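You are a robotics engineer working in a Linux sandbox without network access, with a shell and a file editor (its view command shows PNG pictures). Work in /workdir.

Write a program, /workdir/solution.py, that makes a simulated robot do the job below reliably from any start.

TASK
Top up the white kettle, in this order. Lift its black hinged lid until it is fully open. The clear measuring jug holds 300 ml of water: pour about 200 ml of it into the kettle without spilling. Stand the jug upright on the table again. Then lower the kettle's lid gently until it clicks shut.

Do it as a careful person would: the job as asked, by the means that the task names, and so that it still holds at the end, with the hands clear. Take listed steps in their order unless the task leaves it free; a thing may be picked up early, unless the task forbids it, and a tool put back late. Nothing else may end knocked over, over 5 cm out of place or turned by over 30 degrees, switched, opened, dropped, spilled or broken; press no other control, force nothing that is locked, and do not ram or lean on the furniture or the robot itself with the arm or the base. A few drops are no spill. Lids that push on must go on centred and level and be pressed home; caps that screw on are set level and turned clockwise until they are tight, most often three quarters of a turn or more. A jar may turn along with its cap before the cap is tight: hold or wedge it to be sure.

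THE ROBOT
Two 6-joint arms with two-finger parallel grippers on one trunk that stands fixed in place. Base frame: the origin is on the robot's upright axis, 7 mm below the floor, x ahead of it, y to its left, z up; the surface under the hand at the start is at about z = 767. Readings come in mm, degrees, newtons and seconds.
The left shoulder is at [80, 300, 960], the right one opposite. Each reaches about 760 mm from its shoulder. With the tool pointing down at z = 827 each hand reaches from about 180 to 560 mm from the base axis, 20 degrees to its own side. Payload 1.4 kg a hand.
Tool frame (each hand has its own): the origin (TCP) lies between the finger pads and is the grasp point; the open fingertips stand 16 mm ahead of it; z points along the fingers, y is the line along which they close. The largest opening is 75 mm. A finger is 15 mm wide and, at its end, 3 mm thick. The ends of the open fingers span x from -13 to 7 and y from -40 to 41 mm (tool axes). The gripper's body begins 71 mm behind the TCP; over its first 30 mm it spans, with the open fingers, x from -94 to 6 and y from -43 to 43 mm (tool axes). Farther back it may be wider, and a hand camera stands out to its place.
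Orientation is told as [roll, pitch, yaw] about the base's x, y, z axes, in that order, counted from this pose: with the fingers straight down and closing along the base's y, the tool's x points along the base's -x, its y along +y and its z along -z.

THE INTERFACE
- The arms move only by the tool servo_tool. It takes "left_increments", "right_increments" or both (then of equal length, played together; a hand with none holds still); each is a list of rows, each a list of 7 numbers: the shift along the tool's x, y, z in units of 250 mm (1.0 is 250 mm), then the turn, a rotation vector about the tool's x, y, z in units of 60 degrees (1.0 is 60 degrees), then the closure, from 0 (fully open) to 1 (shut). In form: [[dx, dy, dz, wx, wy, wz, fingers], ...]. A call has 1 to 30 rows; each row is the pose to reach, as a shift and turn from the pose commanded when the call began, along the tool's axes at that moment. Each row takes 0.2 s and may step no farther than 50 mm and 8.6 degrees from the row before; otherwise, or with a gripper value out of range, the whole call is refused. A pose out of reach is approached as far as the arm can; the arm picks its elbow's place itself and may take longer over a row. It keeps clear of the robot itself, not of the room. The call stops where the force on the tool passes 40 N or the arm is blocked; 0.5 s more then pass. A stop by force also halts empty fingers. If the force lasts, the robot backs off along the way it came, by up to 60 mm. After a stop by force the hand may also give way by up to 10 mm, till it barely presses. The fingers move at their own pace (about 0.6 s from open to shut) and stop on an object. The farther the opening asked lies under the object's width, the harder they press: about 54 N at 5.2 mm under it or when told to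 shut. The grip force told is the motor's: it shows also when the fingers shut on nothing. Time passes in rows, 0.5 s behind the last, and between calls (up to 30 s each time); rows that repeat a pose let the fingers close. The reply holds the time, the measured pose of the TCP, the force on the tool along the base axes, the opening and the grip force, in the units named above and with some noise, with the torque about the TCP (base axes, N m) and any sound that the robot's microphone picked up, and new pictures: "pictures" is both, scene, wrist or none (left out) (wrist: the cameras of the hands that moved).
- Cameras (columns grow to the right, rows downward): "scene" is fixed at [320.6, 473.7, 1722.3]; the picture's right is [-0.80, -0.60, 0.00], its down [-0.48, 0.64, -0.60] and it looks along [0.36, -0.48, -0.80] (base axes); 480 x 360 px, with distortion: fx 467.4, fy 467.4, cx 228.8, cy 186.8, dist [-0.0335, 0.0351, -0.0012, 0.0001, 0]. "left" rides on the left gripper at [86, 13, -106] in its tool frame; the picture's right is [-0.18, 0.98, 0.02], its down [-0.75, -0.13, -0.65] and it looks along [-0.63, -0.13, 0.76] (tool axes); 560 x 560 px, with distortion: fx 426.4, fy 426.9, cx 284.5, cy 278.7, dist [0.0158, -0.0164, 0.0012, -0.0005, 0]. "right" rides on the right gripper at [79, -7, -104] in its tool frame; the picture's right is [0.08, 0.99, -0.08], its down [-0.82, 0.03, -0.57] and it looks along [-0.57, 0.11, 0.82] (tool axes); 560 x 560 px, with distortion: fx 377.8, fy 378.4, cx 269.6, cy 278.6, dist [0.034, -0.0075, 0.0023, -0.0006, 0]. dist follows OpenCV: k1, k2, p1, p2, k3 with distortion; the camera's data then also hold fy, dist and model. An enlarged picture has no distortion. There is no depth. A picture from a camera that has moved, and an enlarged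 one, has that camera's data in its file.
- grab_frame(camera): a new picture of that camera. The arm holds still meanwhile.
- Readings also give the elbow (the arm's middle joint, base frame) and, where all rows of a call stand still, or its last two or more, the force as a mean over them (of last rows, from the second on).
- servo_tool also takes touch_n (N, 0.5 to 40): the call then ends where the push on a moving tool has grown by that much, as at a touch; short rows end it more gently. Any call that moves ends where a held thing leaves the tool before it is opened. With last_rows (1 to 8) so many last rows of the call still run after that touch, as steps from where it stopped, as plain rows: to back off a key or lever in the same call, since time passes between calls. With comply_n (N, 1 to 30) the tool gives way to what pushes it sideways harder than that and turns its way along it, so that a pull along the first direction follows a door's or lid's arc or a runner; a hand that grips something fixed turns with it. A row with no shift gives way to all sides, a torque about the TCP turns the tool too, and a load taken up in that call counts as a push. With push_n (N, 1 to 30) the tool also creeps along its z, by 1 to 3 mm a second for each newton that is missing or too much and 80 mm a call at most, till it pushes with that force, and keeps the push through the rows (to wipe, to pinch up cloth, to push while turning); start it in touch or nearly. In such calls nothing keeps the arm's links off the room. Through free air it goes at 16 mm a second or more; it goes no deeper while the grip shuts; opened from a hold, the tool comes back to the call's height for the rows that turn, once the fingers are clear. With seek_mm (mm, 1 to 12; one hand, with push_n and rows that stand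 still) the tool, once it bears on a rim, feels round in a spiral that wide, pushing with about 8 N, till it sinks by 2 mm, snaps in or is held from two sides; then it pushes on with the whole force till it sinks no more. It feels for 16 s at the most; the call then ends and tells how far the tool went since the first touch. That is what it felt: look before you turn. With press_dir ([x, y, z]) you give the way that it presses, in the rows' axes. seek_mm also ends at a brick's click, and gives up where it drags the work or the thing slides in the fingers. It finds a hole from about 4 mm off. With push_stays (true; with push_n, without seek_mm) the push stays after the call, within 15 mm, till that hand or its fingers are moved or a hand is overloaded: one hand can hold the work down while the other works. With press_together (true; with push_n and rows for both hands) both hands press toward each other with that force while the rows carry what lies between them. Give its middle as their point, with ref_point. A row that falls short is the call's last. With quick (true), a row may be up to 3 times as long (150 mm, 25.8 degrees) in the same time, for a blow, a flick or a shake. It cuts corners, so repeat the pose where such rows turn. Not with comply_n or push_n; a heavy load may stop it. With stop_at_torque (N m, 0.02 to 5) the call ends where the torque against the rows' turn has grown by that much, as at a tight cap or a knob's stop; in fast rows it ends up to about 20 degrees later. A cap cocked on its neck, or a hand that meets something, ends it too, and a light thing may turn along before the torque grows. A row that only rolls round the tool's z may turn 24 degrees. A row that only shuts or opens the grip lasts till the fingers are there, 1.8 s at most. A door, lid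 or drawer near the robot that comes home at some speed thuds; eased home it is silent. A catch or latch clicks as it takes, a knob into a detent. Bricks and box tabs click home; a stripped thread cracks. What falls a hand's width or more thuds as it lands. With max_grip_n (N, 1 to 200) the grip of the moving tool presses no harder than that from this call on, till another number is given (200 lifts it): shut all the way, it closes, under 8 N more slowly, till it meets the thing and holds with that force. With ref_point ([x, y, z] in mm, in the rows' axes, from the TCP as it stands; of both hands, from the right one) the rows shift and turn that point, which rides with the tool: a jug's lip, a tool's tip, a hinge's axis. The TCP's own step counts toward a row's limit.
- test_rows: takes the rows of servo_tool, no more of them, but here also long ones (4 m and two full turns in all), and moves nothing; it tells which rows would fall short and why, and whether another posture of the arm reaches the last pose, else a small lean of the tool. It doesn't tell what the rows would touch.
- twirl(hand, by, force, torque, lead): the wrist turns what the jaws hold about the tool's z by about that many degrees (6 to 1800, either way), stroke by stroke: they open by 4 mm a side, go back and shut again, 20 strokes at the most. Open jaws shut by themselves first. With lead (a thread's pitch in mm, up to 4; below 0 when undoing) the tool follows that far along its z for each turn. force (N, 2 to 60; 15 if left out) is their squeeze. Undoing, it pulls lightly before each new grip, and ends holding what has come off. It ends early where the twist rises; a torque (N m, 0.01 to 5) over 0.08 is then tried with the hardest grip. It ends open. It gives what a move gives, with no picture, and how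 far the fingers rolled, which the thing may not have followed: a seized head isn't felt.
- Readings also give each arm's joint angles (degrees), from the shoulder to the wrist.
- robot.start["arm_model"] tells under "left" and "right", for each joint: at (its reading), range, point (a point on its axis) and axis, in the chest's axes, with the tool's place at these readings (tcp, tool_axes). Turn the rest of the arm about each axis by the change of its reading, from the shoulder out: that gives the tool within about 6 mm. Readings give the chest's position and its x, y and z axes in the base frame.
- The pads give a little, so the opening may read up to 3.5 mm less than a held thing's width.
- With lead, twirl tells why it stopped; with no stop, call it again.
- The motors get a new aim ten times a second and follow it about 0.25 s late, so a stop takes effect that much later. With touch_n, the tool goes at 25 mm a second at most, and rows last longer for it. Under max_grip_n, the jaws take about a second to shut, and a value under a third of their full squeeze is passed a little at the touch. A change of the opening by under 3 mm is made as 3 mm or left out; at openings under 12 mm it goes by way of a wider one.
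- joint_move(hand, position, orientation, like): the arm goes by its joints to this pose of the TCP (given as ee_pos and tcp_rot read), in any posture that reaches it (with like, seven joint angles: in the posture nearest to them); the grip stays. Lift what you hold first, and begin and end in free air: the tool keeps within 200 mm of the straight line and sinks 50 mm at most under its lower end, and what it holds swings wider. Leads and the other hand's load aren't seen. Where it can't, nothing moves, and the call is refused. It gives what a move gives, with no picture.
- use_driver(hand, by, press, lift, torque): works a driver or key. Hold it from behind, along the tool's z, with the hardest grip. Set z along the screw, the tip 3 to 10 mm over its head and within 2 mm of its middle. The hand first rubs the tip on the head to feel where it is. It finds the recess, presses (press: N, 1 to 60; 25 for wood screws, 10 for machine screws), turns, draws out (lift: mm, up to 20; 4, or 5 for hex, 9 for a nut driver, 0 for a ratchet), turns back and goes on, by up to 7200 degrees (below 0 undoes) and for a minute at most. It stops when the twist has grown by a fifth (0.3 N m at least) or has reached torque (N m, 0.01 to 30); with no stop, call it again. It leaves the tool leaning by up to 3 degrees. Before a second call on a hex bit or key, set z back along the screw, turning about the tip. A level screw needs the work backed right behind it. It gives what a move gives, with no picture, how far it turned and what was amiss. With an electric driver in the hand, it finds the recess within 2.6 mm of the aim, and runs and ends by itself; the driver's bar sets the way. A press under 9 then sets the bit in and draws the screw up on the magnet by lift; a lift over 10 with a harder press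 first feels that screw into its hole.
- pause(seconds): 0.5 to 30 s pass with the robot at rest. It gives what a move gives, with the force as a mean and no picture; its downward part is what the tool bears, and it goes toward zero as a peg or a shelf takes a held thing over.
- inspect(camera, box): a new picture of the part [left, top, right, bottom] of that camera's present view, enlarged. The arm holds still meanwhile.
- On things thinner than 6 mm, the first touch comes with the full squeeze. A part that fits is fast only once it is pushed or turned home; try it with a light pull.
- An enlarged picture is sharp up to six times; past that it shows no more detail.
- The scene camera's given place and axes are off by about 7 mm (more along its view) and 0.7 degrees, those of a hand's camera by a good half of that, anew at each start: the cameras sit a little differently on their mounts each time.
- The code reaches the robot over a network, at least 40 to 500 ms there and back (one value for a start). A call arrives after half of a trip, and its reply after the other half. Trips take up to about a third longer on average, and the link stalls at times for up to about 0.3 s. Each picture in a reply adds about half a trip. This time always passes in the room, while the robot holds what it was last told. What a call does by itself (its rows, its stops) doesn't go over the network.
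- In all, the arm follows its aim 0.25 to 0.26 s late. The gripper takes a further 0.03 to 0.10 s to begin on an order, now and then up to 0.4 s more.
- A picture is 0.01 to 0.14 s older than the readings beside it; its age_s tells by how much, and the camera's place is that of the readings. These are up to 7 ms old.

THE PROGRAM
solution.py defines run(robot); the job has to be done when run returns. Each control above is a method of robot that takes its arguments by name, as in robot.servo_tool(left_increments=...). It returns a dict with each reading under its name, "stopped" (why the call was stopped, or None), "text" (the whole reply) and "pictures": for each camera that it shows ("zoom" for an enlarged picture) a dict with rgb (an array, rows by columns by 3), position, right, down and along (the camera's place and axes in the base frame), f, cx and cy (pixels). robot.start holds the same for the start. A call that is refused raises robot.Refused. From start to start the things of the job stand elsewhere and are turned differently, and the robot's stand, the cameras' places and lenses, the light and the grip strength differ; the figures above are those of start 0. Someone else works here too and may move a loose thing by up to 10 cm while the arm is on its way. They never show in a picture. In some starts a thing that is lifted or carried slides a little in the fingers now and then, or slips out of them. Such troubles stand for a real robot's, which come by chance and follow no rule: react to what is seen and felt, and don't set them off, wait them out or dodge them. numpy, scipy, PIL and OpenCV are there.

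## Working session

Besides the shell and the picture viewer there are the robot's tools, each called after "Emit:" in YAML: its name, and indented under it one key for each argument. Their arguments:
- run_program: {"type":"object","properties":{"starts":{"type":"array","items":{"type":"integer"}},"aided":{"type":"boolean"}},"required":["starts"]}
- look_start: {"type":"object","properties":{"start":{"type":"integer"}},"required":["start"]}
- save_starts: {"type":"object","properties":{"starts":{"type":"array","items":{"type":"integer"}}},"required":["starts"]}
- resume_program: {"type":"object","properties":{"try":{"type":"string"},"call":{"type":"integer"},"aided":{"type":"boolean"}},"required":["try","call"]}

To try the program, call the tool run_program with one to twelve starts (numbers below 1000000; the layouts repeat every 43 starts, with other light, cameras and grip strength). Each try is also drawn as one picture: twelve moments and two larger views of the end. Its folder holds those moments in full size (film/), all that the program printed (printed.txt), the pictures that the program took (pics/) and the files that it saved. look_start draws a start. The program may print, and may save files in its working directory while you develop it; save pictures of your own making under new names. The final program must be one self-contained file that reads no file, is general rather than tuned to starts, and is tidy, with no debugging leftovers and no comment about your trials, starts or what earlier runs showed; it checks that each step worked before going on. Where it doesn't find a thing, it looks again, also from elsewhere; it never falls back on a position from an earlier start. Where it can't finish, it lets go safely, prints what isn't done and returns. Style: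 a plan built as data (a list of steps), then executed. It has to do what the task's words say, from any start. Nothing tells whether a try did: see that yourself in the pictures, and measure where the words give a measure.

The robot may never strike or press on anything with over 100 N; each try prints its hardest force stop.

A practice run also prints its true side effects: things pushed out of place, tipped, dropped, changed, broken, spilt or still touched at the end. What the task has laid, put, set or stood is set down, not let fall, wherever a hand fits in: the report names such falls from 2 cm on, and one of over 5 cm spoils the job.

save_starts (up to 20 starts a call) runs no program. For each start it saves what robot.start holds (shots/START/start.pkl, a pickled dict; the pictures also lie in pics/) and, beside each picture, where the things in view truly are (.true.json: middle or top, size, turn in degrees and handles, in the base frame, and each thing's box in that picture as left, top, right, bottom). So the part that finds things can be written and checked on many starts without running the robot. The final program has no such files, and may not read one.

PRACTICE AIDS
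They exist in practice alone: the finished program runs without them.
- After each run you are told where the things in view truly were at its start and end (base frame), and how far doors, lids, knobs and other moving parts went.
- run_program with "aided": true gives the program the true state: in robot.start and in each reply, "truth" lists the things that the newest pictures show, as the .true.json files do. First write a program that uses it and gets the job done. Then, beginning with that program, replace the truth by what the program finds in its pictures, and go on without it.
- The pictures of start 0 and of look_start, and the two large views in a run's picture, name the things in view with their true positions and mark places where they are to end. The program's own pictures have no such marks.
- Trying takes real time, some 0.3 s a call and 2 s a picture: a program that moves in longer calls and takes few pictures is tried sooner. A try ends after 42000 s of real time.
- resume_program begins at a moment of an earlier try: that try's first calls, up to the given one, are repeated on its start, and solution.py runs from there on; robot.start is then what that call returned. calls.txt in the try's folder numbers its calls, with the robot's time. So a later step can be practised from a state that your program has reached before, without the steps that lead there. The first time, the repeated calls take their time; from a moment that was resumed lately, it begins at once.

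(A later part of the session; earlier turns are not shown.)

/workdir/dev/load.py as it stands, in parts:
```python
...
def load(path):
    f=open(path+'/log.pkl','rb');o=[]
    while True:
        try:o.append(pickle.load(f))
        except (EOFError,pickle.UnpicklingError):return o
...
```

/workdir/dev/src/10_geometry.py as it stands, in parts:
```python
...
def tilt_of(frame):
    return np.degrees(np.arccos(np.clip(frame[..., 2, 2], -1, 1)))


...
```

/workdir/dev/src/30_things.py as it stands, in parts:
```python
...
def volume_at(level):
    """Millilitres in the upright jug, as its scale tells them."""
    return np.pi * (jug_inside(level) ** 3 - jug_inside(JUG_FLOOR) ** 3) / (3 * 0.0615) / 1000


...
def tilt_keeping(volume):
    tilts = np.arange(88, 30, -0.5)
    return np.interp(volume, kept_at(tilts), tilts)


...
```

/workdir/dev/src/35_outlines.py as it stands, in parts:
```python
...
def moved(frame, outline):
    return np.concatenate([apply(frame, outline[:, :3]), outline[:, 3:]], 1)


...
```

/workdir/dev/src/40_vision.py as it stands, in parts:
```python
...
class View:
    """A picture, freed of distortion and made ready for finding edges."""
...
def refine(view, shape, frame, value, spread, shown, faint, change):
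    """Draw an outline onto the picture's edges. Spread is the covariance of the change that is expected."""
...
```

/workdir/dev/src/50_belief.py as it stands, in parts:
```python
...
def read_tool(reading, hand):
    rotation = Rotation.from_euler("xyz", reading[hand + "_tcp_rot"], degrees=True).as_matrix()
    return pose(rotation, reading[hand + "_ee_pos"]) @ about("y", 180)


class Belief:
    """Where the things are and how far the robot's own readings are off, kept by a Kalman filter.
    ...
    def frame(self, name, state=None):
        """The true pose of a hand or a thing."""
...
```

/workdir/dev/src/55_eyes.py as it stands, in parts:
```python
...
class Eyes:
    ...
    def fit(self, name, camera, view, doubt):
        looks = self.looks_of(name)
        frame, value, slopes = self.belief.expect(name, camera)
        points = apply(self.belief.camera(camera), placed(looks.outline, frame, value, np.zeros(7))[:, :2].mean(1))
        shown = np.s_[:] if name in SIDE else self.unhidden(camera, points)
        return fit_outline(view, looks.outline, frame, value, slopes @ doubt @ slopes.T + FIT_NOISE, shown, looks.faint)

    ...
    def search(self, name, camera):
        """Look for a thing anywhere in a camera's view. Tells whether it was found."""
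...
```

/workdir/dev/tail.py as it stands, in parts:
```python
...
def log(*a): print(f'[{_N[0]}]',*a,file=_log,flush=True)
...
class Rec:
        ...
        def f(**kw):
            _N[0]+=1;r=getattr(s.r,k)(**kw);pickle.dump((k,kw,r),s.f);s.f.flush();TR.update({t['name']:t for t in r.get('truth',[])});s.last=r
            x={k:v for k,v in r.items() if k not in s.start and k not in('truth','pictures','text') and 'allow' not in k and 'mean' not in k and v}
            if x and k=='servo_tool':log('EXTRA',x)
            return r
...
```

Emit:
run_program:
  starts: [63,65,68,70,74,75,76,83,85]

```text
start 63: the program ran to its end; ended at 298 s after 149 calls; force stops 0; side effects: none; picture: runs/034_start63/film.png
truly, at the start (base frame, mm): kettle lid middle [479.0, 139.0, 951.0], turned to -0.0 degrees (shut 0.0, open 82.0); measuring jug middle [557.0, -86.0, 824.0], turned 95.0 degrees; kettle middle [476.0, 167.0, 850.0], turned 96.0 degrees; kettle switch middle [570.0, 201.0, 774.0], turned to -0.0 degrees (shut 0.0, open 14.0); microfibre cloth middle [640.0, -493.0, 755.0], its own corners [[479.0, -320.0, 756.0], [468.0, -643.0, 757.0], [791.0, -660.0, 755.0], [802.0, -337.0, 755.0]], 100% lying open; kettle base middle [693.0, 260.0, 763.0], turned -100.0 degrees; spray bottle middle [768.0, -89.0, 881.0], turned -82.0 degrees
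truly, at the end (base frame, mm): kettle lid middle [480.0, 140.0, 951.0], turned to -0.0 degrees (shut 0.0, open 82.0); measuring jug middle [555.0, -96.0, 824.0], turned 155.0 degrees; kettle middle [478.0, 168.0, 850.0], turned 97.0 degrees
truly, parts that move: kettle lid turns from 0 (shut) to 82 (open) degrees: -0 at the start, -0 to 82 on the way, -0 at the end; kettle switch turns from 0 (shut) to 14 (open) degrees: -0 at the start, -0 to -0 on the way, 0 at the end; spray bottle trigger turns from 0 (shut) to 20 (open) degrees: -0 at the start, -0 to -0 on the way, -0 at the end
Done: poured 197 of 307 ml.

start 65: the program ran to its end; ended at 331 s after 137 calls; force stops 0; side effects: none; picture: runs/034_start65/film.png
truly, at the start (base frame, mm): kettle lid middle [513.0, 107.0, 958.0], turned to -0.0 degrees (shut 0.0, open 82.0); measuring jug middle [537.0, -182.0, 832.0], turned 38.0 degrees; kettle middle [529.0, 130.0, 858.0], turned 56.0 degrees; kettle switch middle [622.0, 96.0, 782.0], turned to -0.0 degrees (shut 0.0, open 14.0); kettle base middle [753.0, 201.0, 771.0], turned -59.0 degrees
truly, at the end (base frame, mm): kettle lid middle [514.0, 107.0, 958.0], turned to -0.0 degrees (shut 0.0, open 82.0); measuring jug middle [539.0, -204.0, 832.0], turned -61.0 degrees; kettle middle [530.0, 130.0, 858.0], turned 56.0 degrees; tea table top top [863.0, -594.0, 760.0], turned 6.0 degrees
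truly, parts that move: kettle lid turns from 0 (shut) to 82 (open) degrees: -0 at the start, -0 to 82 on the way, -0 at the end; kettle switch turns from 0 (shut) to 14 (open) degrees: -0 at the start, -0 to -0 on the way, 0 at the end; spray bottle trigger turns from 0 (shut) to 20 (open) degrees: -0 at the start, -0 to -0 on the way, -0 at the end
Done: poured 227 of 283 ml.

start 68: the program ran to its end; ended at 230 s after 113 calls; force stops 0; side effects: none; picture: runs/034_start68/film.png
truly, at the start (base frame, mm): kettle lid middle [451.0, 45.0, 959.0], turned to -0.0 degrees (shut 0.0, open 82.0); measuring jug middle [616.0, -165.0, 833.0], turned 94.0 degrees; kettle middle [478.0, 53.0, 859.0], turned 17.0 degrees; kettle switch middle [529.0, -32.0, 783.0], turned to -0.0 degrees (shut 0.0, open 14.0); kettle base middle [702.0, 224.0, 772.0], turned -107.0 degrees; microfibre cloth middle [646.0, -522.0, 764.0], its own corners [[486.0, -349.0, 764.0], [475.0, -672.0, 766.0], [798.0, -689.0, 764.0], [808.0, -365.0, 764.0]], 100% lying open; spray bottle middle [814.0, -198.0, 894.0], turned -109.0 degrees
truly, at the end (base frame, mm): kettle lid middle [451.0, 45.0, 959.0], turned to -0.0 degrees (shut 0.0, open 82.0); measuring jug middle [623.0, -163.0, 833.0], turned 92.0 degrees; kettle middle [478.0, 53.0, 859.0], turned 17.0 degrees; tea table top top [745.0, -564.0, 761.0], turned -1.0 degrees
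truly, parts that move: kettle lid turns from 0 (shut) to 82 (open) degrees: -0 at the start, -0 to 82 on the way, -0 at the end; kettle switch turns from 0 (shut) to 14 (open) degrees: -0 at the start, -0 to -0 on the way, 0 at the end; spray bottle trigger turns from 0 (shut) to 20 (open) degrees: -0 at the start, -0 to -0 on the way, -0 at the end
Done: poured 206 of 295 ml.

start 70: the program ran to its end; ended at 221 s after 117 calls; force stops 0; side effects: none; picture: runs/034_start70/film.png
truly, at the start (base frame, mm): kettle lid middle [542.0, 67.0, 965.0], turned to -0.0 degrees (shut 0.0, open 82.0); measuring jug middle [568.0, -162.0, 839.0], turned 124.0 degrees; kettle middle [570.0, 66.0, 865.0], turned -3.0 degrees; tea table top top [669.0, -572.0, 767.0], turned -7.0 degrees; microfibre cloth middle [575.0, -521.0, 770.0], its own corners [[432.0, -333.0, 770.0], [391.0, -654.0, 772.0], [710.0, -702.0, 770.0], [751.0, -381.0, 770.0]], 100% lying open; kettle switch middle [590.0, -32.0, 789.0], turned to -0.0 degrees (shut 0.0, open 14.0)
truly, at the end (base frame, mm): kettle lid middle [544.0, 68.0, 965.0], turned to -0.0 degrees (shut 0.0, open 82.0); measuring jug middle [576.0, -161.0, 839.0], turned 125.0 degrees; kettle middle [571.0, 66.0, 865.0], turned -3.0 degrees; tea table top top [669.0, -572.0, 767.0], turned -7.0 degrees
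truly, parts that move: kettle lid turns from 0 (shut) to 82 (open) degrees: -0 at the start, -0 to 82 on the way, -0 at the end; kettle switch turns from 0 (shut) to 14 (open) degrees: -0 at the start, -0 to -0 on the way, 0 at the end; spray bottle trigger turns from 0 (shut) to 20 (open) degrees: -0 at the start, -0 to -0 on the way, -0 at the end
Done: poured 193 of 286 ml.

start 74: the program ran to its end; ended at 261 s after 136 calls; force stops 0; side effects: none; picture: runs/034_start74/film.png
truly, at the start (base frame, mm): kettle lid middle [565.0, 164.0, 968.0], turned to -0.0 degrees (shut 0.0, open 82.0); measuring jug middle [603.0, -32.0, 841.0], turned -168.0 degrees; kettle middle [593.0, 167.0, 867.0], turned 7.0 degrees; microfibre cloth middle [612.0, -429.0, 772.0], its own corners [[438.0, -269.0, 773.0], [455.0, -592.0, 774.0], [777.0, -582.0, 772.0], [761.0, -259.0, 772.0]], 100% lying open; kettle switch middle [629.0, 74.0, 791.0], turned to -0.0 degrees (shut 0.0, open 14.0)
truly, at the end (base frame, mm): kettle lid middle [565.0, 164.0, 968.0], turned to -0.0 degrees (shut 0.0, open 82.0); measuring jug middle [613.0, -45.0, 841.0], turned -159.0 degrees; kettle middle [593.0, 167.0, 867.0], turned 7.0 degrees
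truly, parts that move: kettle lid turns from 0 (shut) to 82 (open) degrees: -0 at the start, -0 to 82 on the way, -0 at the end; kettle switch turns from 0 (shut) to 14 (open) degrees: -0 at the start, -0 to -0 on the way, 0 at the end; spray bottle trigger turns from 0 (shut) to 20 (open) degrees: -0 at the start, -0 to -0 on the way, -0 at the end
pour, and stand the jug: the left arm stopped: stopped in row 13 (left hand): the held thing left the tool; the commanded pose is now the measured one
Done: poured 196 of 290 ml.

start 75: the program ran to its end; ended at 247 s after 115 calls; force stops 0; side effects: none; picture: runs/034_start75/film.png
truly, at the start (base frame, mm): kettle lid middle [560.0, 90.0, 964.0], turned to -0.0 degrees (shut 0.0, open 82.0); measuring jug middle [544.0, -213.0, 838.0], turned 6.0 degrees; kettle middle [586.0, 78.0, 863.0], turned -24.0 degrees; microfibre cloth middle [236.0, -416.0, 768.0], its own corners [[259.0, -181.0, 769.0], [10.0, -388.0, 770.0], [212.0, -640.0, 768.0], [461.0, -433.0, 768.0]], 100% lying open; sponge middle [557.0, -573.0, 781.0]; spray bottle middle [734.0, -356.0, 909.0], turned -99.0 degrees; kettle switch middle [568.0, -20.0, 787.0], turned to -0.0 degrees (shut 0.0, open 14.0); spray bottle trigger middle [740.0, -318.0, 1005.0], turned to -0.0 degrees (shut 0.0, open 20.0)
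truly, at the end (base frame, mm): kettle lid middle [560.0, 89.0, 964.0], turned to -0.0 degrees (shut 0.0, open 82.0); measuring jug middle [546.0, -213.0, 838.0], turned 7.0 degrees; kettle middle [585.0, 78.0, 863.0], turned -24.0 degrees; tea table top top [270.0, -518.0, 765.0], turned -50.0 degrees; microfibre cloth middle [236.0, -416.0, 768.0], its own corners [[259.0, -181.0, 769.0], [10.0, -388.0, 770.0], [212.0, -640.0, 768.0], [461.0, -433.0, 768.0]], 100% lying open
truly, parts that move: kettle lid turns from 0 (shut) to 82 (open) degrees: -0 at the start, -0 to 82 on the way, -0 at the end; kettle switch turns from 0 (shut) to 14 (open) degrees: -0 at the start, -0 to -0 on the way, 0 at the end; spray bottle trigger turns from 0 (shut) to 20 (open) degrees: -0 at the start, -0 to -0 on the way, -0 at the end
Done: poured 208 of 284 ml.

start 76: the program ran to its end; ended at 258 s after 111 calls; force stops 0; side effects: none; picture: runs/034_start76/film.png
truly, at the start (base frame, mm): kettle lid middle [480.0, 200.0, 963.0], turned to -0.0 degrees (shut 0.0, open 82.0); measuring jug middle [499.0, -169.0, 837.0], turned -128.0 degrees; kettle middle [508.0, 199.0, 862.0], turned 1.0 degrees; tea table top top [668.0, -507.0, 764.0], turned 0.0 degrees; microfibre cloth middle [569.0, -468.0, 767.0], its own corners [[404.0, -298.0, 768.0], [401.0, -621.0, 769.0], [724.0, -631.0, 767.0], [727.0, -307.0, 767.0]], 100% lying open; kettle switch middle [533.0, 103.0, 786.0], turned to -0.0 degrees (shut 0.0, open 14.0)
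truly, at the end (base frame, mm): kettle lid middle [480.0, 200.0, 963.0], turned to -0.0 degrees (shut 0.0, open 82.0); measuring jug middle [506.0, -176.0, 837.0], turned -128.0 degrees; kettle middle [508.0, 199.0, 862.0], turned 1.0 degrees; tea table top top [668.0, -507.0, 764.0], turned 0.0 degrees
truly, parts that move: kettle lid turns from 0 (shut) to 82 (open) degrees: -0 at the start, -0 to 82 on the way, -0 at the end; kettle switch turns from 0 (shut) to 14 (open) degrees: -0 at the start, -0 to -0 on the way, 0 at the end; spray bottle trigger turns from 0 (shut) to 20 (open) degrees: -0 at the start, -0 to -0 on the way, -0 at the end
Done: poured 210 of 281 ml.

start 83: the program ran to its end; ended at 238 s after 115 calls; force stops 0; side effects: none; picture: runs/034_start83/film.png
truly, at the start (base frame, mm): kettle lid middle [498.0, 86.0, 960.0], turned to -0.0 degrees (shut 0.0, open 82.0); measuring jug middle [313.0, -117.0, 834.0], turned 73.0 degrees; kettle middle [525.0, 77.0, 859.0], turned -16.0 degrees; tea table top top [199.0, -585.0, 761.0], turned -47.0 degrees; spray bottle middle [582.0, -383.0, 889.0], turned -124.0 degrees; spray bottle trigger middle [602.0, -355.0, 975.0], turned to -0.0 degrees (shut 0.0, open 20.0); kettle switch middle [521.0, -22.0, 783.0], turned to -0.0 degrees (shut 0.0, open 14.0); microfibre cloth middle [161.0, -485.0, 764.0], its own corners [[173.0, -249.0, 765.0], [-66.0, -467.0, 766.0], [147.0, -710.0, 764.0], [386.0, -492.0, 764.0]], 100% lying open; sponge middle [538.0, -592.0, 778.0]
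truly, at the end (base frame, mm): kettle lid middle [502.0, 80.0, 960.0], turned to -0.0 degrees (shut 0.0, open 82.0); measuring jug middle [313.0, -118.0, 834.0], turned 73.0 degrees; kettle middle [530.0, 73.0, 859.0], turned -13.0 degrees; tea table top top [199.0, -585.0, 761.0], turned -47.0 degrees; spray bottle trigger middle [602.0, -355.0, 975.0], turned to -0.0 degrees (shut 0.0, open 20.0)
truly, parts that move: kettle lid turns from 0 (shut) to 82 (open) degrees: -0 at the start, -0 to 82 on the way, -0 at the end; spray bottle trigger turns from 0 (shut) to 20 (open) degrees: -0 at the start, -0 to -0 on the way, -0 at the end; kettle switch turns from 0 (shut) to 14 (open) degrees: -0 at the start, -0 to -0 on the way, 0 at the end
Done: poured 192 of 289 ml.

start 85: the program ran to its end; ended at 224 s after 112 calls; force stops 0; side effects: none; picture: runs/034_start85/film.png
truly, at the start (base frame, mm): kettle lid middle [506.0, 223.0, 966.0], turned to -0.0 degrees (shut 0.0, open 82.0); measuring jug middle [534.0, -11.0, 839.0], turned -161.0 degrees; kettle middle [519.0, 248.0, 865.0], turned 65.0 degrees; microfibre cloth middle [667.0, -430.0, 770.0], its own corners [[504.0, -259.0, 771.0], [498.0, -582.0, 772.0], [820.0, -595.0, 770.0], [827.0, -272.0, 770.0]], 100% lying open; kettle switch middle [617.0, 228.0, 789.0], turned to -0.0 degrees (shut 0.0, open 14.0); kettle base middle [729.0, 320.0, 778.0], turned -68.0 degrees
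truly, at the end (base frame, mm): kettle lid middle [507.0, 224.0, 966.0], turned to -0.0 degrees (shut 0.0, open 82.0); measuring jug middle [540.0, -15.0, 839.0], turned -168.0 degrees; kettle middle [520.0, 249.0, 865.0], turned 64.0 degrees; tea table top top [766.0, -471.0, 767.0], turned -1.0 degrees
truly, parts that move: kettle lid turns from 0 (shut) to 82 (open) degrees: -0 at the start, -0 to 82 on the way, -0 at the end; kettle switch turns from 0 (shut) to 14 (open) degrees: -0 at the start, -0 to -0 on the way, 0 at the end; spray bottle trigger turns from 0 (shut) to 20 (open) degrees: -0 at the start, -0 to -0 on the way, -0 at the end
Done: poured 222 of 279 ml.
```

```bash
cd /workdir/dev && python t17.py '034_*' | head -9; python t17.py '03[2-4]_*' | tail -7;  grep -n -B14 -A16 'EXTRA.*left the tool' ../runs/034_start74/log.txt | cut -c1-170
```

```text
[4] [74.6] [90.2 -7.9] 9.8
[5] [74.5] [90.2 -9.1] 8.2
[2, 4] [70.8 74.6] [90.2  2.5 -6.8] 9.5
[3, 5] [70.6 74.5] [90.2 -1.3 -9.9] 8.2
[0, 4] [291.6  74.6] [90.2 -0.4 -7.9] 9.2
[0, 2, 4] [291.6  70.8  74.6] [ 90.2  -2.3 -19.1 -16.6] 8.4
[(66, 175), (68, 142), (70, 112), (72, 84), (74, 59), (76, 38), (78, 21), (80, 8)]
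41-[31] WAY the jug 1.1 left [[(40, 58, 1)]]
42-[32] l t78 [499. -49. 919.] miss [-1.2  1.3 -1.6] [-0.  -0.1  0.4 -0.   0.  -0. ] gap 73.8
43-[33]  see jug scene ok 0.46/95 0.46/96 [-0.1  0.1  0.7  0.5  0.5 -0.  -0.1] -> [621.7 -26.9 191.1] 42.5
44-[34]  see jug left ok 0.39/79 0.41/82 [-2.6 -2.6  3.1  0.3 -0.4  0.3 -1.7] -> [622.9 -26.5 191.1] 41.6
45-[35] l t86 [567.  35. 957.] miss [0.6 0.1 2.1] [ 0.   0.1 -0.5  0.4  0.1  0.2] gap 73.8
46-[36]  see jug scene ok 0.46/97 0.45/95 [ 0.1 -0.1  0.1  0.4  0.5  0.1  0.2] -> [622.8 -26.5 191.1] 41.6
47-[37]  see jug left ok 0.45/91 0.47/95 [ 0.5 -3.1  2.2  0.4 -0.4  0.  -0.5] -> [623.3 -25.5 191.1] 41.5
48-[38] l t91 [517.  40. 913.] miss [-1.4  0.5 -0.6] [-0.1 -0.2  0.4 -0.1  0.2 -0.1] gap 73.8
49-[39]  see jug scene ok 0.47/98 0.46/97 [ 0.1 -0.2 -0.2  0.3  0.4  0.1  0.2] -> [623.2 -25.5 191.1] 41.5
50-[40]  see jug left ok 0.50/96 0.51/99 [ 1.7 -0.6  2.2  0.1  0.2 -0.7  0.3] -> [622.7 -24.8 191. ] 41.6
51-[41] l t95 [598. -77. 943.] miss [1.  0.3 3.2] [ 0.2 -0.2 -0.1 -0.1 -0.7  0. ] gap 39.3
52-[42]  see jug scene ok 0.42/81 0.44/84 [-0.1  0.3  0.   0.3  0.3  0.2  0.2] -> [622.7 -24.8 191.1] 41.6
53-[43]  see jug left ok 0.48/22 0.50/24 [-2.6 -1.1  3.5  0.5  0.2 -0.1 -0. ] -> [622.9 -24.7 191.1] 41.6
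54-[44] l t99 [598. -77. 900.] miss [-0.6  0.8  0.9] [ 0.1 -0.4  0.6 -0.4 -0.4 -0.2] gap 39.3
55:[46] EXTRA {'stopped in row 13 (left hand)': 'the held thing left the tool; the commanded pose is now the measured one'}
56-[46] !! take_jug Setback('the left arm stopped: stopped in row 13 (left hand): the held thing left the tool; the commanded pose is now the measured one')
57-[46] << take_jug cpu4  tab 771.4
58-[46] >> recover
59-[47] l t105 [613. -81. 991.] miss [-0.1  0.   0. ] [-0.  -0.   0.1 -0.   0.   0. ] gap 0.0
60-[49] l t108 [ 613.  -81. 1036.] miss [0.1 0.4 2.9] [ 0.  -0.5  0.6 -0.6  0.   0.1] gap 40.0
61-[50] l t114 [ 255.  308. 1186.] miss [-1.   3.5  1. ] [ 1.  -0.6  0.3 -0.3 -0.   0.8] gap 73.1
62-[50] >> find_things
63-[52]  see kettle scene ok 0.52/162 0.51/162 [-1.   0.9 -1.6 -0.6  0.6  1.3  0.2] -> [565.5 170.4   7.4] 82.2
64-[54]  see jug scene ok 0.48/99 0.48/99 [-0.6 -0.5  0.1  0.2  0.3  3.3  0.1] -> [630.5 -34.1 189.3] 41.7
65-[54] << find_things cpu6  tab 771.6
66-[54] << recover cpu6  tab 771.6
67-[55] l t124 [553.  19. 951.] miss [2.9 1.  3.6] [ 0.3 -0.  -0.5  0.   0.   0.2] gap 73.1
68-[57]  see jug left ok 0.48/96 0.47/95 [1.5 1.3 1.3 0.7 0.4 0.2 4.7] -> [629.6 -33.8 189.4] 40.3
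69-[57]  see jug scene ok 0.48/99 0.48/99 [-0.3 -0.9 -0.5  0.   0.2  0.   0.7] -> [629.6 -33.5 189.4] 40.8
70-[57] >> bring_jug
71-[57] << bring_jug cpu0  tab 771.3Traceback (most recent call last):
  File "/workdir/dev/t17.py", line 21, in <module>
    A=np.c_[np.ones(len(R)),R[:,cols]-R[:,cols].mean(0)];x=np.linalg.lstsq(A,R[:,6],rcond=None)[0];print(cols,R[:,cols].mean(0).round(1),x.round(2),(A@x-R[:,6]).std().round(1))
                            ~^^^^^^^^
IndexError: too many indices for array: array is 1-dimensional, but 2 were indexed
```

View /workdir/runs/034_start74/film.png

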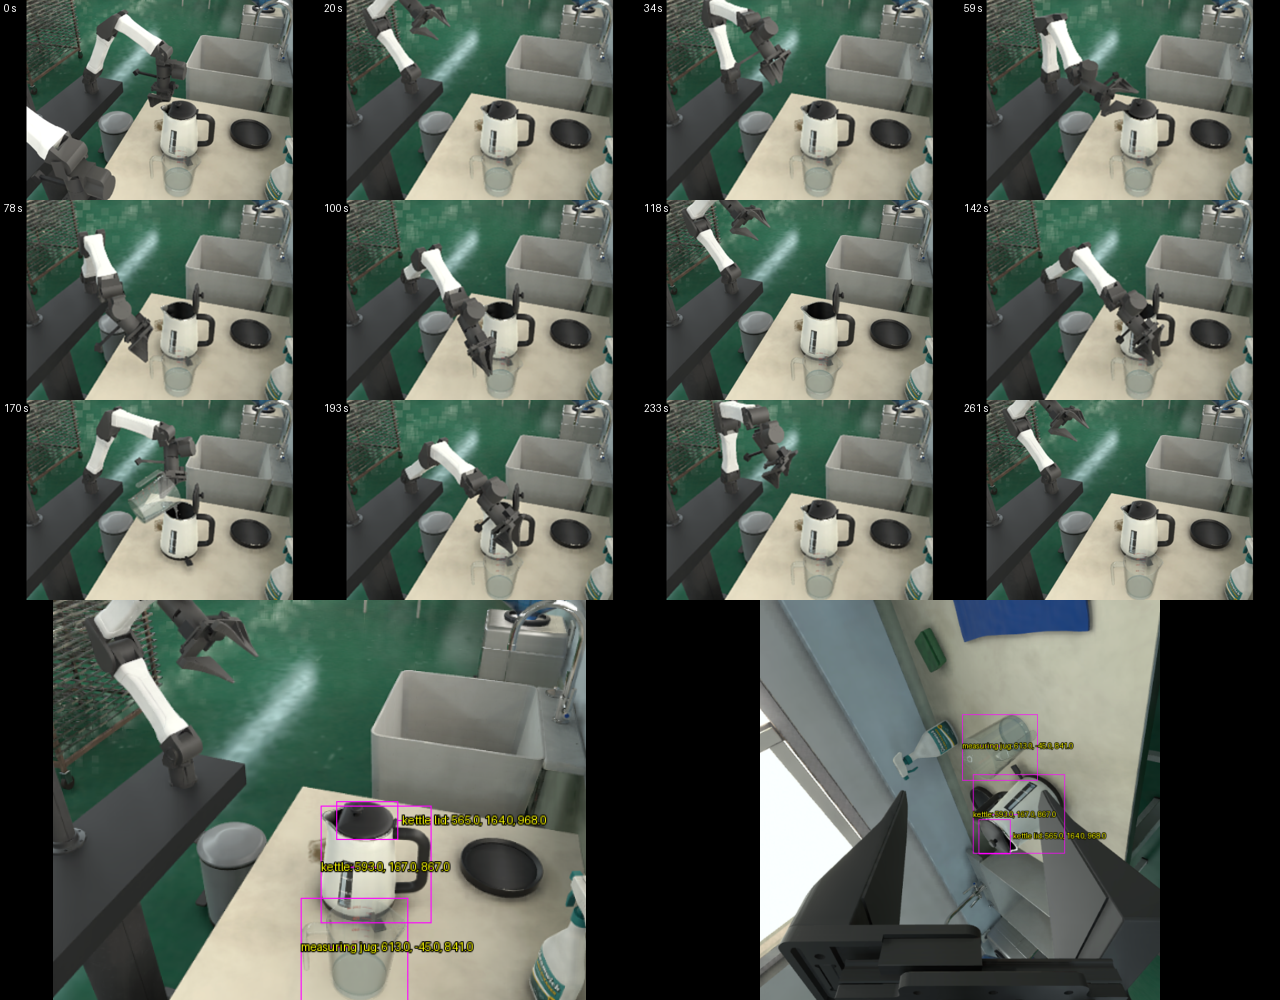

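```bash
cd /workdir/dev && cat > t18.py <<'E'
from load import *
import re
R=[]
for d in sorted(sum([glob.glob('/workdir/runs/'+g) for g in sys.argv[1:]],[])):
    try:T=open(d+'/log.txt').read().split('\n')
    except:continue
    lv=lambda l:float(l.split()[-1]) if re.search('see jug .* ok',l) and 'tilt' not in l else None
    num=lambda x:int(re.match(r'\[(\d+)',x)[1])
    for i,l in enumerate(T):
        if '<< pour' in l and '!!' not in T[i-1]:
            v0=[(lv(x),num(x)) for x in T[:i] if lv(x)][-1];nx=([k for k in range(i,len(T)) if '>> pour' in T[k]]+[len(T)])[0];v1=[(lv(x),num(x)) for x in T[i:nx] if lv(x)]
            j=max(k for k in range(i) if '>> pour' in T[k])
            M=[num(x) for x in T[j:i] if ' miss ' in x]
            if len(M)!=3 or not v1:continue
            L=load(d);st=pickle.load(open(d+f'/state{num(l)}.pkl','rb'));B=Belief(st[4]);vars(B).update(st[1]);h=st[3];tl=[];ro=[]
            for n in M[:2]:
                B.moved(h,read_tool(L[n][2],h));F=B.frame('jug');tl.append(tilt_of(F));ro.append(np.degrees(np.arcsin(F[2,1])))
            tt=[L[m][2].get('time_s',np.nan) for m in M]
            r=[volume_at(v0[0]),*tl,tilt_keeping(volume_at(v0[0])-200)+3,ro[1],tt[1]-tt[0],volume_at(v1[-1][0])]
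            R.append(r);print(d[14:].ljust(14),' '.join('%6.1f'%x for x in r),'poured %.0f'%(r[0]-r[6]),v0[1],v1[:2])
R=np.array(R)
for cols in ([2],[1],[1,2],[0,2],[2,5],[1,2,5]):
    A=np.c_[np.ones(len(R)),R[:,cols]-R[:,cols].mean(0)];x=np.linalg.lstsq(A,R[:,6],rcond=None)[0];print(cols,R[:,cols].mean(0).round(1),x.round(2),(A@x-R[:,6]).std().round(1))
E
python t18.py '03[2-4]_*'; cat lv.py
```

```text
032_start12     283.4   71.6   73.9   75.0    0.8    3.3   86.8 poured 197 68 [(16.3, 104), (15.7, 105)]
032_start16     302.2   70.9   71.7   73.7   -0.9    3.2   93.7 poured 208 61 [(16.7, 99), (16.6, 100)]
032_start19     289.1   71.2   73.9   74.6   -0.6    3.0   99.8 poured 189 43 [(17.8, 78), (17.4, 79)]
032_start23     294.8   70.4   74.3   74.2    0.2    3.7  107.5 poured 187 49 [(18.7, 84), (18.4, 85)]
032_start8      285.0   72.4   73.1   74.9    0.7    3.1   96.0 poured 189 68 [(17.1, 102), (16.9, 103)]
033_start26     292.4   71.1   74.2   74.4    0.9    2.7   99.8 poured 193 96 [(17.4, 135), (17.4, 136)]
033_start28     281.8   71.7   76.0   75.2    0.3    2.9   78.4 poured 203 57 [(14.8, 94), (14.6, 95)]
033_start30     287.5   71.0   74.9   74.7   -0.7    3.0   99.1 poured 188 74 [(17.8, 107), (17.3, 108)]
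033_start35     285.8   71.2   75.4   74.9   -0.7    2.7   80.7 poured 205 86 [(15.3, 122), (14.9, 123)]
033_start36     288.3   70.6   75.8   74.7    0.3    2.4   81.4 poured 207 42 [(15.0, 77)]
033_start37     309.5   69.1   74.3   73.1    0.3    2.4   92.2 poured 217 91 [(16.4, 123), (16.4, 124)]
033_start39     285.8   71.3   74.2   74.9    0.4    3.3  105.2 poured 181 68 [(18.1, 103), (18.1, 104)]
033_start41     305.4   68.0   77.3   73.4   -0.1    2.9   51.8 poured 254 96 [(11.3, 134), (11.2, 135)]
034_start63     307.9   69.6   73.8   73.3   -0.1    2.9  110.6 poured 197 76 [(17.5, 111), (18.8, 111)]
034_start65     282.6   71.3   76.6   75.1   -0.4    4.4   55.6 poured 227 68 [(11.3, 101), (11.6, 101)]
034_start68     295.6   70.5   75.5   74.1   -0.5    2.6   89.1 poured 207 43 [(16.1, 79), (16.0, 79)]
034_start70     285.8   71.7   75.3   74.9   -1.1    2.5   92.9 poured 193 44 [(16.6, 82), (16.5, 82)]
034_start74     289.9   70.7   75.2   74.6    1.0    2.7   93.7 poured 196 63 [(16.7, 103), (16.6, 103)]
034_start75     283.4   72.1   75.5   75.0   -1.8    2.9   76.1 poured 207 43 [(14.2, 80), (14.3, 80)]
034_start76     281.0   71.0   75.9   75.2    0.6    4.3   71.5 poured 209 41 [(14.1, 78), (13.7, 78)]
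034_start83     289.1   71.8   74.7   74.6    0.4    3.4   96.0 poured 193 45 [(17.4, 82), (16.9, 82)]
034_start85     278.5   71.1   76.7   75.4   -0.7    3.1   57.1 poured 221 42 [(12.1, 75), (11.8, 75)]
[2] [74.9] [ 87. -10.] 10.4
[1] [70.9] [87.   2.6] 15.9
[1, 2] [70.9 74.9] [ 87.   -0.4 -10. ] 10.4
[0, 2] [290.2  74.9] [87.   0.1 -9.7] 10.3
[2, 5] [74.9  3.1] [87.  -9.8 -6.1] 9.9
[1, 2, 5] [70.9 74.9  3.1] [87.   0.4 -9.7 -6.3] 9.9
from load import *
d=glob.glob('/workdir/runs/'+sys.argv[1])[-1];L=load(d);F=[]
f=open(d+'/frames.pkl','rb')
try:
    while 1:F.append(pickle.load(f))
except Exception:pass
ims=[]
for n in map(int,sys.argv[2:]):
    for m,name,cam,ok,fr,val,sh,hold,sc in F:
        if m==n and name=='jug':
            V=View(list(L[n][2]['pictures'].values())[0]);c=V.pixels(apply(fr,(0,0,25)));h=75*V.focal[0]/apply(fr,(0,0,25))[2];k=200/h
            M=np.array([[k,0,200-k*c[0]],[0,k,200-k*c[1]]]);im=cv2.warpAffine(V.rgb,M,(400,400),flags=cv2.INTER_CUBIC)
            lo,hi=np.percentile(im,[3,99]);im=np.clip((im-lo)/(hi-lo)*255,0,255).astype('u1')
            for p in V.pixels(apply(fr,polar(jug_inside(val),np.arange(0,360,20),val))):cv2.circle(im,tuple((M@[*p,1]).round().astype(int)),1,(255,0,0),-1)
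            cv2.putText(im,f'{n} {val:.1f}',(3,14),0,.5,(255,0,0));ims.append(im)
sheet(ims,3)
```

```bash
cd /workdir/dev && python lv.py 034_start65 67 101 && cp a.png b.png && python lv.py 034_start63 75 111 && python - <<'E'
import cv2,numpy as np
cv2.imwrite('/workdir/dev/a.png',np.vstack([cv2.imread('/workdir/dev/b.png'),cv2.imread('/workdir/dev/a.png')]))
E
```

```text
/workdir/dev/lv.py:13: RuntimeWarning: invalid value encountered in divide
  lo,hi=np.percentile(im,[3,99]);im=np.clip((im-lo)/(hi-lo)*255,0,255).astype('u1')
/workdir/dev/lv.py:13: RuntimeWarning: invalid value encountered in cast
  lo,hi=np.percentile(im,[3,99]);im=np.clip((im-lo)/(hi-lo)*255,0,255).astype('u1')
/workdir/dev/lv.py:13: RuntimeWarning: invalid value encountered in divide
  lo,hi=np.percentile(im,[3,99]);im=np.clip((im-lo)/(hi-lo)*255,0,255).astype('u1')
/workdir/dev/lv.py:13: RuntimeWarning: invalid value encountered in cast
  lo,hi=np.percentile(im,[3,99]);im=np.clip((im-lo)/(hi-lo)*255,0,255).astype('u1')
```

View /workdir/dev/a.png

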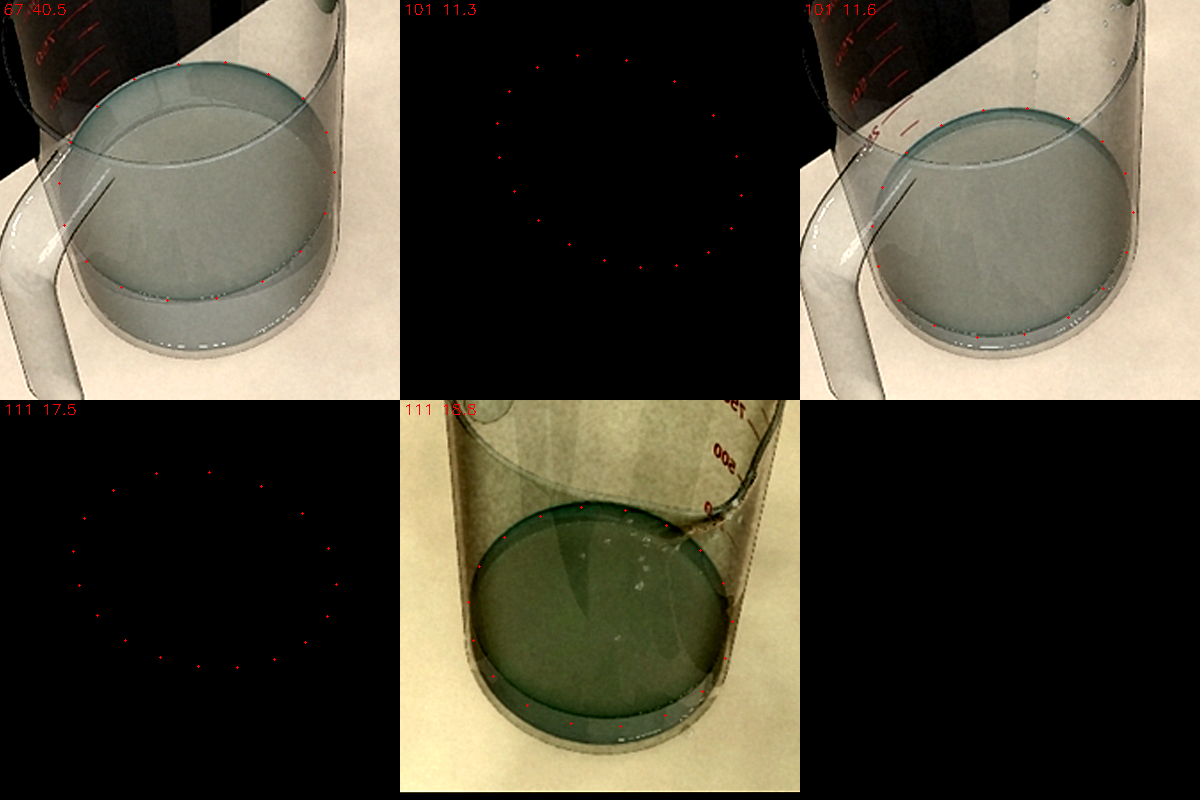

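```bash
cd /workdir/dev && grep -n '^\[11[01]\]\|^\[7[3-6]\]' ../runs/034_start63/log.txt | cut -c1-170; cat > lv2.py <<'E'
# independent per-picture level fit. lv2.py runglob
from load import *
for d in sorted(sum([glob.glob('/workdir/runs/'+g) for g in sys.argv[1:]],[])):
    L=load(d);F=[];f=open(d+'/frames.pkl','rb')
    try:
        while 1:F.append(pickle.load(f))
    except Exception:pass
    o=[]
    J=[x for x in F if x[1]=='jug' and x[3] and not x[7] and x[8]>45]
    J=[x for x in J if x[5]>30][-4:]+[x for x in J if x[5]<=30]
    for m,name,cam,ok,fr,val,sh,hold,sc in J:
        while L[m][1].get('camera')!=cam:m-=1
        V=View(list(L[m][2]['pictures'].values())[0]);S=np.diag([3,3,3,.8,.8,1,4])**2.
        r=max(((g,refine(V,jug_outline,fr,val+g,S,sh,.012,np.zeros(7))) for g in(-3,0,3)),key=lambda x:x[1].score)
        o.append('%d%s %.0f(%.0f)'%(m,cam[0],volume_at(val+r[0]+r[1].change[6]),volume_at(val)))
    print(d[14:],*o,sep=' | ')
E
python lv2.py '034_*'
```

```text
80:[73]  see jug scene ok 0.44/92 0.43/91 [-0.2 -0.2  0.   0.3  0.3 -0.1  0.3] -> [ 562.1 -103.5  154.2] 43.5
81:[74]  see jug left ok 0.51/99 0.51/99 [ 0.4 -1.7  0.4  0.2 -0.5  0.  -0. ] -> [ 562.3 -103.7  154.2] 43.5
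82:[75] l t158 [ 511. -131.  929.] miss [-0.2 -0.   1.1] [-0.  -0.1  0.   0.   0.1 -0.2] gap 41.0
83:[76]  see jug scene ok 0.41/78 0.40/77 [-0.2 -0.1  0.1  0.3  0.2  0.   0.4] -> [ 562.3 -103.6  154.2] 43.6
122:[111]  see jug left ok 0.41/82 0.40/81 [-1.7 -0.5 -1.2  0.3  0.1  0.1 -0.9] -> [ 567.4 -105.8  154.9] 17.5
123:[111]  see jug scene ok 0.33/67 0.34/72 [ 5.1 -0.7  0.8  0.1 -0.1 -0.1  1.9] -> [ 564.7 -104.2  154.8] 18.8
124:[111] >> lower_lid
125:[111] WAY the lid 0.8 right [-35, 1, 35]
034_start63 | 71l 283(307) | 73s 315(307) | 74l 307(307) | 76s 316(308) | 110l 100(101) | 111s 129(110)
034_start65 | 62r 282(282) | 64s 284(282) | 65r 280(282) | 67s 284(282) | 100r 54(53) | 101s 61(56)
034_start68 | 39s 296(295) | 40r 295(295) | 42s 295(295) | 43r 297(295) | 78r 93(90) | 79s 90(89)
034_start70 | 38r 290(287) | 40s 280(286) | 41r 288(286) | 43s 278(286) | 81r 95(94) | 82s 86(93)
034_start74 | 57s 294(285) | 59s 294(286) | 60l 296(289) | 62s 290(290) | 102l 95(94) | 103s 93(94)
034_start75 | 37r 283(282) | 39s 280(282) | 40r 283(282) | 42s 283(283) | 79r 74(75) | 80s 80(76)
034_start76 | 36l 295(283) | 38s 275(282) | 39l 285(282) | 41s 274(281) | 77l 84(75) | 78s 61(71)
034_start83 | 41s 280(288) | 42r 297(289) | 44s 285(289) | 45r 294(289) | 81r 101(100) | 82s 83(96)
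034_start85 | 36l 281(279) | 38s 275(278) | 39l 281(279) | 41s 272(279) | 74l 55(59) | 75s 51(57)
```

```bash
cd /workdir/runs && grep -H '!!' 02[2-9]_*/log.txt 03*/log.txt | cut -c1-190
```

```text
022_start11/log.txt:[12] !! lift_lid Setback("the kettle doesn't show where it stood")
022_start11/log.txt:[47] !! take_jug Setback('the right arm stopped: out of reach')
022_start11/log.txt:[71] !! pour Setback('the right arm stopped: stopped in row 7 (right hand): the force on the tool passed its limit at 40 N (the readings are from after the stop); the com
022_start11/log.txt:[73] !! stand_jug Setback("the jug isn't in the fingers")
022_start11/log.txt:[73] !! recover Setback("the jug isn't in the fingers")
022_start2/log.txt:[110] !! pour Setback('the right arm stopped: stopped in row 7 (right hand): the held thing left the tool; the commanded pose is now the measured one')
022_start2/log.txt:[147] !! find_things Setback('the jug is nowhere to be seen')
022_start2/log.txt:[147] !! recover Setback('the jug is nowhere to be seen')
022_start5/log.txt:[113] !! pour Setback('the left arm stopped: stopped in row 7 (left hand): the held thing left the tool; the commanded pose is now the measured one')
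022_start5/log.txt:[150] !! find_things Setback('the jug is nowhere to be seen')
022_start5/log.txt:[150] !! recover Setback('the jug is nowhere to be seen')
022_start5/log.txt:[187] !! find_things Setback('the jug is nowhere to be seen')
022_start5/log.txt:[187] !! recover Setback('the jug is nowhere to be seen')
023_start2/log.txt:[2] !! pour Setback('the right arm stopped: stopped in row 2 (right hand): the held thing left the tool; the commanded pose is now the measured one')
027_start11/log.txt:[7] !! find_things Setback('no arm reaches a place to look from')
027_start11/log.txt:[10] !! recover Setback('the left arm finds no free way')
027_start11/log.txt:[13] !! recover Setback('the left arm finds no free way')
027_start11/log.txt:[16] !! recover Setback('the left arm finds no free way')
027_start4/log.txt:[40] !! take_jug Setback("the jug doesn't show in the hand")
028_start0/log.txt:[28] !! bring_jug Setback('no arm reaches the jug')
029_start21/log.txt:[30] !! find_things Setback('no arm reaches a place to look from')
029_start21/log.txt:[62] !! find_things Setback('no arm reaches a place to look from')
029_start21/log.txt:[62] !! recover Setback('no arm reaches a place to look from')
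029_start21/log.txt:[94] !! find_things Setback('no arm reaches a place to look from')
029_start21/log.txt:[94] !! recover Setback('no arm reaches a place to look from')
029_start21/log.txt:[126] !! find_things Setback('no arm reaches a place to look from')
029_start21/log.txt:[126] !! recover Setback('no arm reaches a place to look from')
029_start7/log.txt:[66] !! bring_jug Setback('the right arm stopped: stopped in row 7 (right hand): the held thing left the tool; the commanded pose is now the measured one')
029_start7/log.txt:[94] !! bring_jug Setback('the right arm stopped: stopped in row 9 (right hand): the held thing left the tool; the commanded pose is now the measured one')
029_start7/log.txt:[151] !! find_things Setback('the jug is nowhere to be seen')
029_start7/log.txt:[151] !! recover Setback('the jug is nowhere to be seen')
029_start7/log.txt:[208] !! find_things Setback('the jug is nowhere to be seen')
029_start7/log.txt:[208] !! recover Setback('the jug is nowhere to be seen')
030_start14/log.txt:[72] !! take_jug Setback('the left arm stopped: stopped in row 10 (left hand): the held thing left the tool; the commanded pose is now the measured one')
030_start50/log.txt:[70] !! bring_jug Setback('the right arm stopped: stopped in row 14 (right hand): the held thing left the tool; the commanded pose is now the measured one')
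031_start12/log.txt:[33] !! bring_jug ValueError('zero-size array to reduction operation minimum which has no identity')
031_start16/log.txt:[70] !! aim_jug NameError("cannot access free variable 'roomy' where it is not associated with a value in enclosing scope")
031_start19/log.txt:[48] !! aim_jug NameError("cannot access free variable 'roomy' where it is not associated with a value in enclosing scope")
031_start20/log.txt:[49] !! bring_jug NameError("cannot access free variable 'roomy' where it is not associated with a value in enclosing scope")
031_start22/log.txt:[50] !! bring_jug NameError("cannot access free variable 'roomy' where it is not associated with a value in enclosing scope")
031_start23/log.txt:[56] !! aim_jug NameError("cannot access free variable 'roomy' where it is not associated with a value in enclosing scope")
031_start25/log.txt:[48] !! aim_jug NameError("cannot access free variable 'roomy' where it is not associated with a value in enclosing scope")
031_start8/log.txt:[50] !! bring_jug NameError("cannot access free variable 'roomy' where it is not associated with a value in enclosing scope")
033_start26/log.txt:[27] !! lift_lid Setback("the lid's catch didn't give")
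034_start74/log.txt:[46] !! take_jug Setback('the left arm stopped: stopped in row 13 (left hand): the held thing left the tool; the commanded pose is now the measured one')
```

```bash
cd /workdir/dev && cat src/10_geometry.py src/20_kinematics.py
```

```text
# ---------------------------------------------------------------- geometry

UP = np.array([0., 0., 1.])


def turn(vector):
    """Rotation matrix of a rotation vector."""
    vector = np.asarray(vector, float)
    matrices = Rotation.from_rotvec(vector.reshape(-1, 3), degrees=True).as_matrix()
    return matrices.reshape(vector.shape + (3,))


def turn_vector(matrix):
    return Rotation.from_matrix(matrix.reshape(-1, 3, 3)).as_rotvec(degrees=True).reshape(matrix.shape[:-1])


def pose(rotation=np.eye(3), place=(0, 0, 0)):
    rotation, place = np.asarray(rotation, float), np.asarray(place, float)
    result = np.zeros(np.broadcast_shapes(rotation.shape[:-2], place.shape[:-1]) + (4, 4))
    result[..., :3, :3], result[..., :3, 3], result[..., 3, 3] = rotation, place, 1
    return result


def shift(x=0, y=0, z=0):
    return pose(place=np.stack(np.broadcast_arrays(x, y, z), -1))


def about(axis, angle):
    return pose(turn(np.asarray(angle, float)[..., None] * np.eye(3)["xyz".index(axis)]))


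def nudge(six):
    """Pose made of a shift and a rotation vector."""
    return pose(turn(six[..., 3:]), six[..., :3])


def six_of(frame):
    return np.concatenate([frame[..., :3, 3], turn_vector(frame[..., :3, :3])], -1)


def apply(frame, points):
    points = np.asarray(points, float)
    place = frame[..., :3, 3] if points.ndim == 1 else frame[..., None, :3, 3]
    return points @ np.swapaxes(frame[..., :3, :3], -1, -2) + place


def unit(vector):
    return vector / (norm(vector, axis=-1, keepdims=True) + 1e-12)


def wrap(angle):
    return (angle + 180) % 360 - 180


def bearing(vector):
    return np.degrees(np.arctan2(vector[..., 1], vector[..., 0]))


def tilt_of(frame):
    return np.degrees(np.arccos(np.clip(frame[..., 2, 2], -1, 1)))


def between(start, end, mm, degrees):
    """Poses on the straight way from start (left out) to end, no farther apart than given."""
    spin = turn_vector(end[:3, :3] @ start[:3, :3].T)
    way = end[:3, 3] - start[:3, 3]
    count = int(max(norm(way) / mm, norm(spin) / degrees)) + 1
    part = np.arange(1, count + 1)[:, None] / count
    return pose(turn(spin * part) @ start[:3, :3], start[:3, 3] + way * part)


def grid(*axes):
    """Every combination of the given values, as one flat array for each axis."""
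    return [values.ravel() for values in np.meshgrid(*axes, indexing="ij")]
# ---------------------------------------------------------------- the arms' geometry

SIDE = {"left": 1, "right": -1}
OTHER = {"left": "right", "right": "left"}
SHOULDER = {hand: np.array([60., 300 * side, 960]) for hand, side in SIDE.items()}
LOWEST = np.radians([-140, -88, 2, -88, -88, -118])
HIGHEST = np.radians([140, 118, 175, 88, 88, 118])
FULL_GAP = 75
FORWARD = pose([[0, 0, 1], [0, 1, 0], [-1, 0, 0]])  # fingers along x, closing along y, camera below

# Balls (x, y, z, radius) in the tool frame that cover the gripper and its camera.
GRIPPER_BALLS = np.array([(x, y, -77, 19) for x in (-78, -44, -10) for y in (-42, 0, 42)]
                         + [(-44, 0, -108, 33), (-44, 0, -138, 33), (10, 0, -120, 12), (45, 0, -120, 12),
                            (88, 0, -118, 24)], float)
# The same for one finger, with y counted outward from its pad.
FINGER_BALLS = np.array([(-1, 2, 8, 7), (-14, 3, -5, 7), (0, 5, -18, 7), (-30, 5, -20, 7), (-3, 10, -45, 11),
                         (-28, 10, -45, 11), (-55, 8, -45, 10), (-85, 6, -56, 9)], float)
TOUCHING_BALLS = 10  # so many of an arm's balls, from the first on, may touch what it works on


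def chain(hand, joints):
    """Tool pose, the joints' middles from the shoulder outward, and the axis of the fifth joint."""
    q = [np.asarray(joints, float)[..., i, None] for i in range(6)]
    out = np.cos(q[0]) * [1, 0, 0] + np.sin(q[0]) * [0, 1, 0]

    def leaning(angle):
        return np.sin(angle) * out + np.cos(angle) * UP

    shoulder = SHOULDER[hand] + 20 * out
    elbow = shoulder + 264 * leaning(q[1])
    wrist = elbow + 245 * leaning(q[1] + q[2]) + 60 * leaning(q[1] + q[2] - np.pi / 2)
    bend = q[1] + q[2] + q[3]
    knuckle = wrist + 74 * leaning(bend)
    z = np.cos(q[4]) * leaning(bend) + np.sin(q[4]) * np.cross(UP, out)
    axis = leaning(bend + np.pi / 2)
    x = np.cos(q[5]) * axis + np.sin(q[5]) * np.cross(z, axis)
    tool = pose(np.stack([x, np.cross(z, x), z], -1), knuckle + 166.3 * z + 44 * x)
    return tool, (shoulder, elbow, wrist, knuckle), axis


def forward(hand, joints):
    return chain(hand, joints)[0]


def inverse(hand, tool):
    """Joint angles for a tool pose, and the degrees left to the nearest limit (below 0: out of reach)."""
    x, z = tool[..., :3, 0], tool[..., :3, 2]
    knuckle = tool[..., :3, 3] - 166.3 * z - 44 * x - SHOULDER[hand]
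    q1 = np.arctan2(knuckle[..., 1], knuckle[..., 0])
    c, s = np.cos(q1), np.sin(q1)
    bend = (np.arctan2(z[..., 0] * c + z[..., 1] * s, z[..., 2]) + 0.5) % (2 * np.pi) - 0.5
    q5 = np.arcsin(np.clip(z[..., 1] * c - z[..., 0] * s, -1, 1))
    axis = np.stack([np.cos(bend) * c, np.cos(bend) * s, -np.sin(bend)], -1)
    q6 = np.arctan2((np.cross(z, axis) * x).sum(-1), (axis * x).sum(-1))
    out = np.hypot(knuckle[..., 0], knuckle[..., 1]) - 20 - 74 * np.sin(bend)
    high = knuckle[..., 2] - 74 * np.cos(bend)
    forearm = np.hypot(245, 60)
    cosine = (out ** 2 + high ** 2 - 264 ** 2 - forearm ** 2) / (2 * 264 * forearm)
    fold = np.arccos(np.clip(cosine, -1, 1))
    q2 = np.arctan2(out, high) - np.arctan2(forearm * np.sin(fold), 264 + forearm * np.cos(fold))
    q3 = fold + np.arctan2(60, 245)
    joints = np.stack([q1, q2, q3, bend - q2 - q3, q5, q6], -1)
    spare = np.minimum(joints - LOWEST, HIGHEST - joints).min(-1)
    return joints, np.degrees(np.minimum(spare, np.where(cosine < 1, fold / 2, 1 - cosine)))


def arm_balls(hand, joints, gap):
    """Middles and radii of balls that cover an arm, from its fingertips on."""
    tool, (shoulder, elbow, wrist, knuckle), axis = chain(hand, joints)
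    finger = FINGER_BALLS + [0, gap / 2, 0, 0]
    local = np.vstack([np.stack([finger, finger * [1, -1, 1, 1]], 1).reshape(-1, 4), GRIPPER_BALLS])
    links = [knuckle, knuckle - 55 * axis, wrist - 30 * axis, (shoulder + elbow) / 2]
    links += [wrist + (elbow - wrist) * part for part in (0, 0.2, 0.45, 0.7, 1)]
    middles = np.concatenate([apply(tool, local[:, :3]), np.stack(links, -2)], -2)
    return middles, np.r_[local[:, 3], [40] * len(links)]
```

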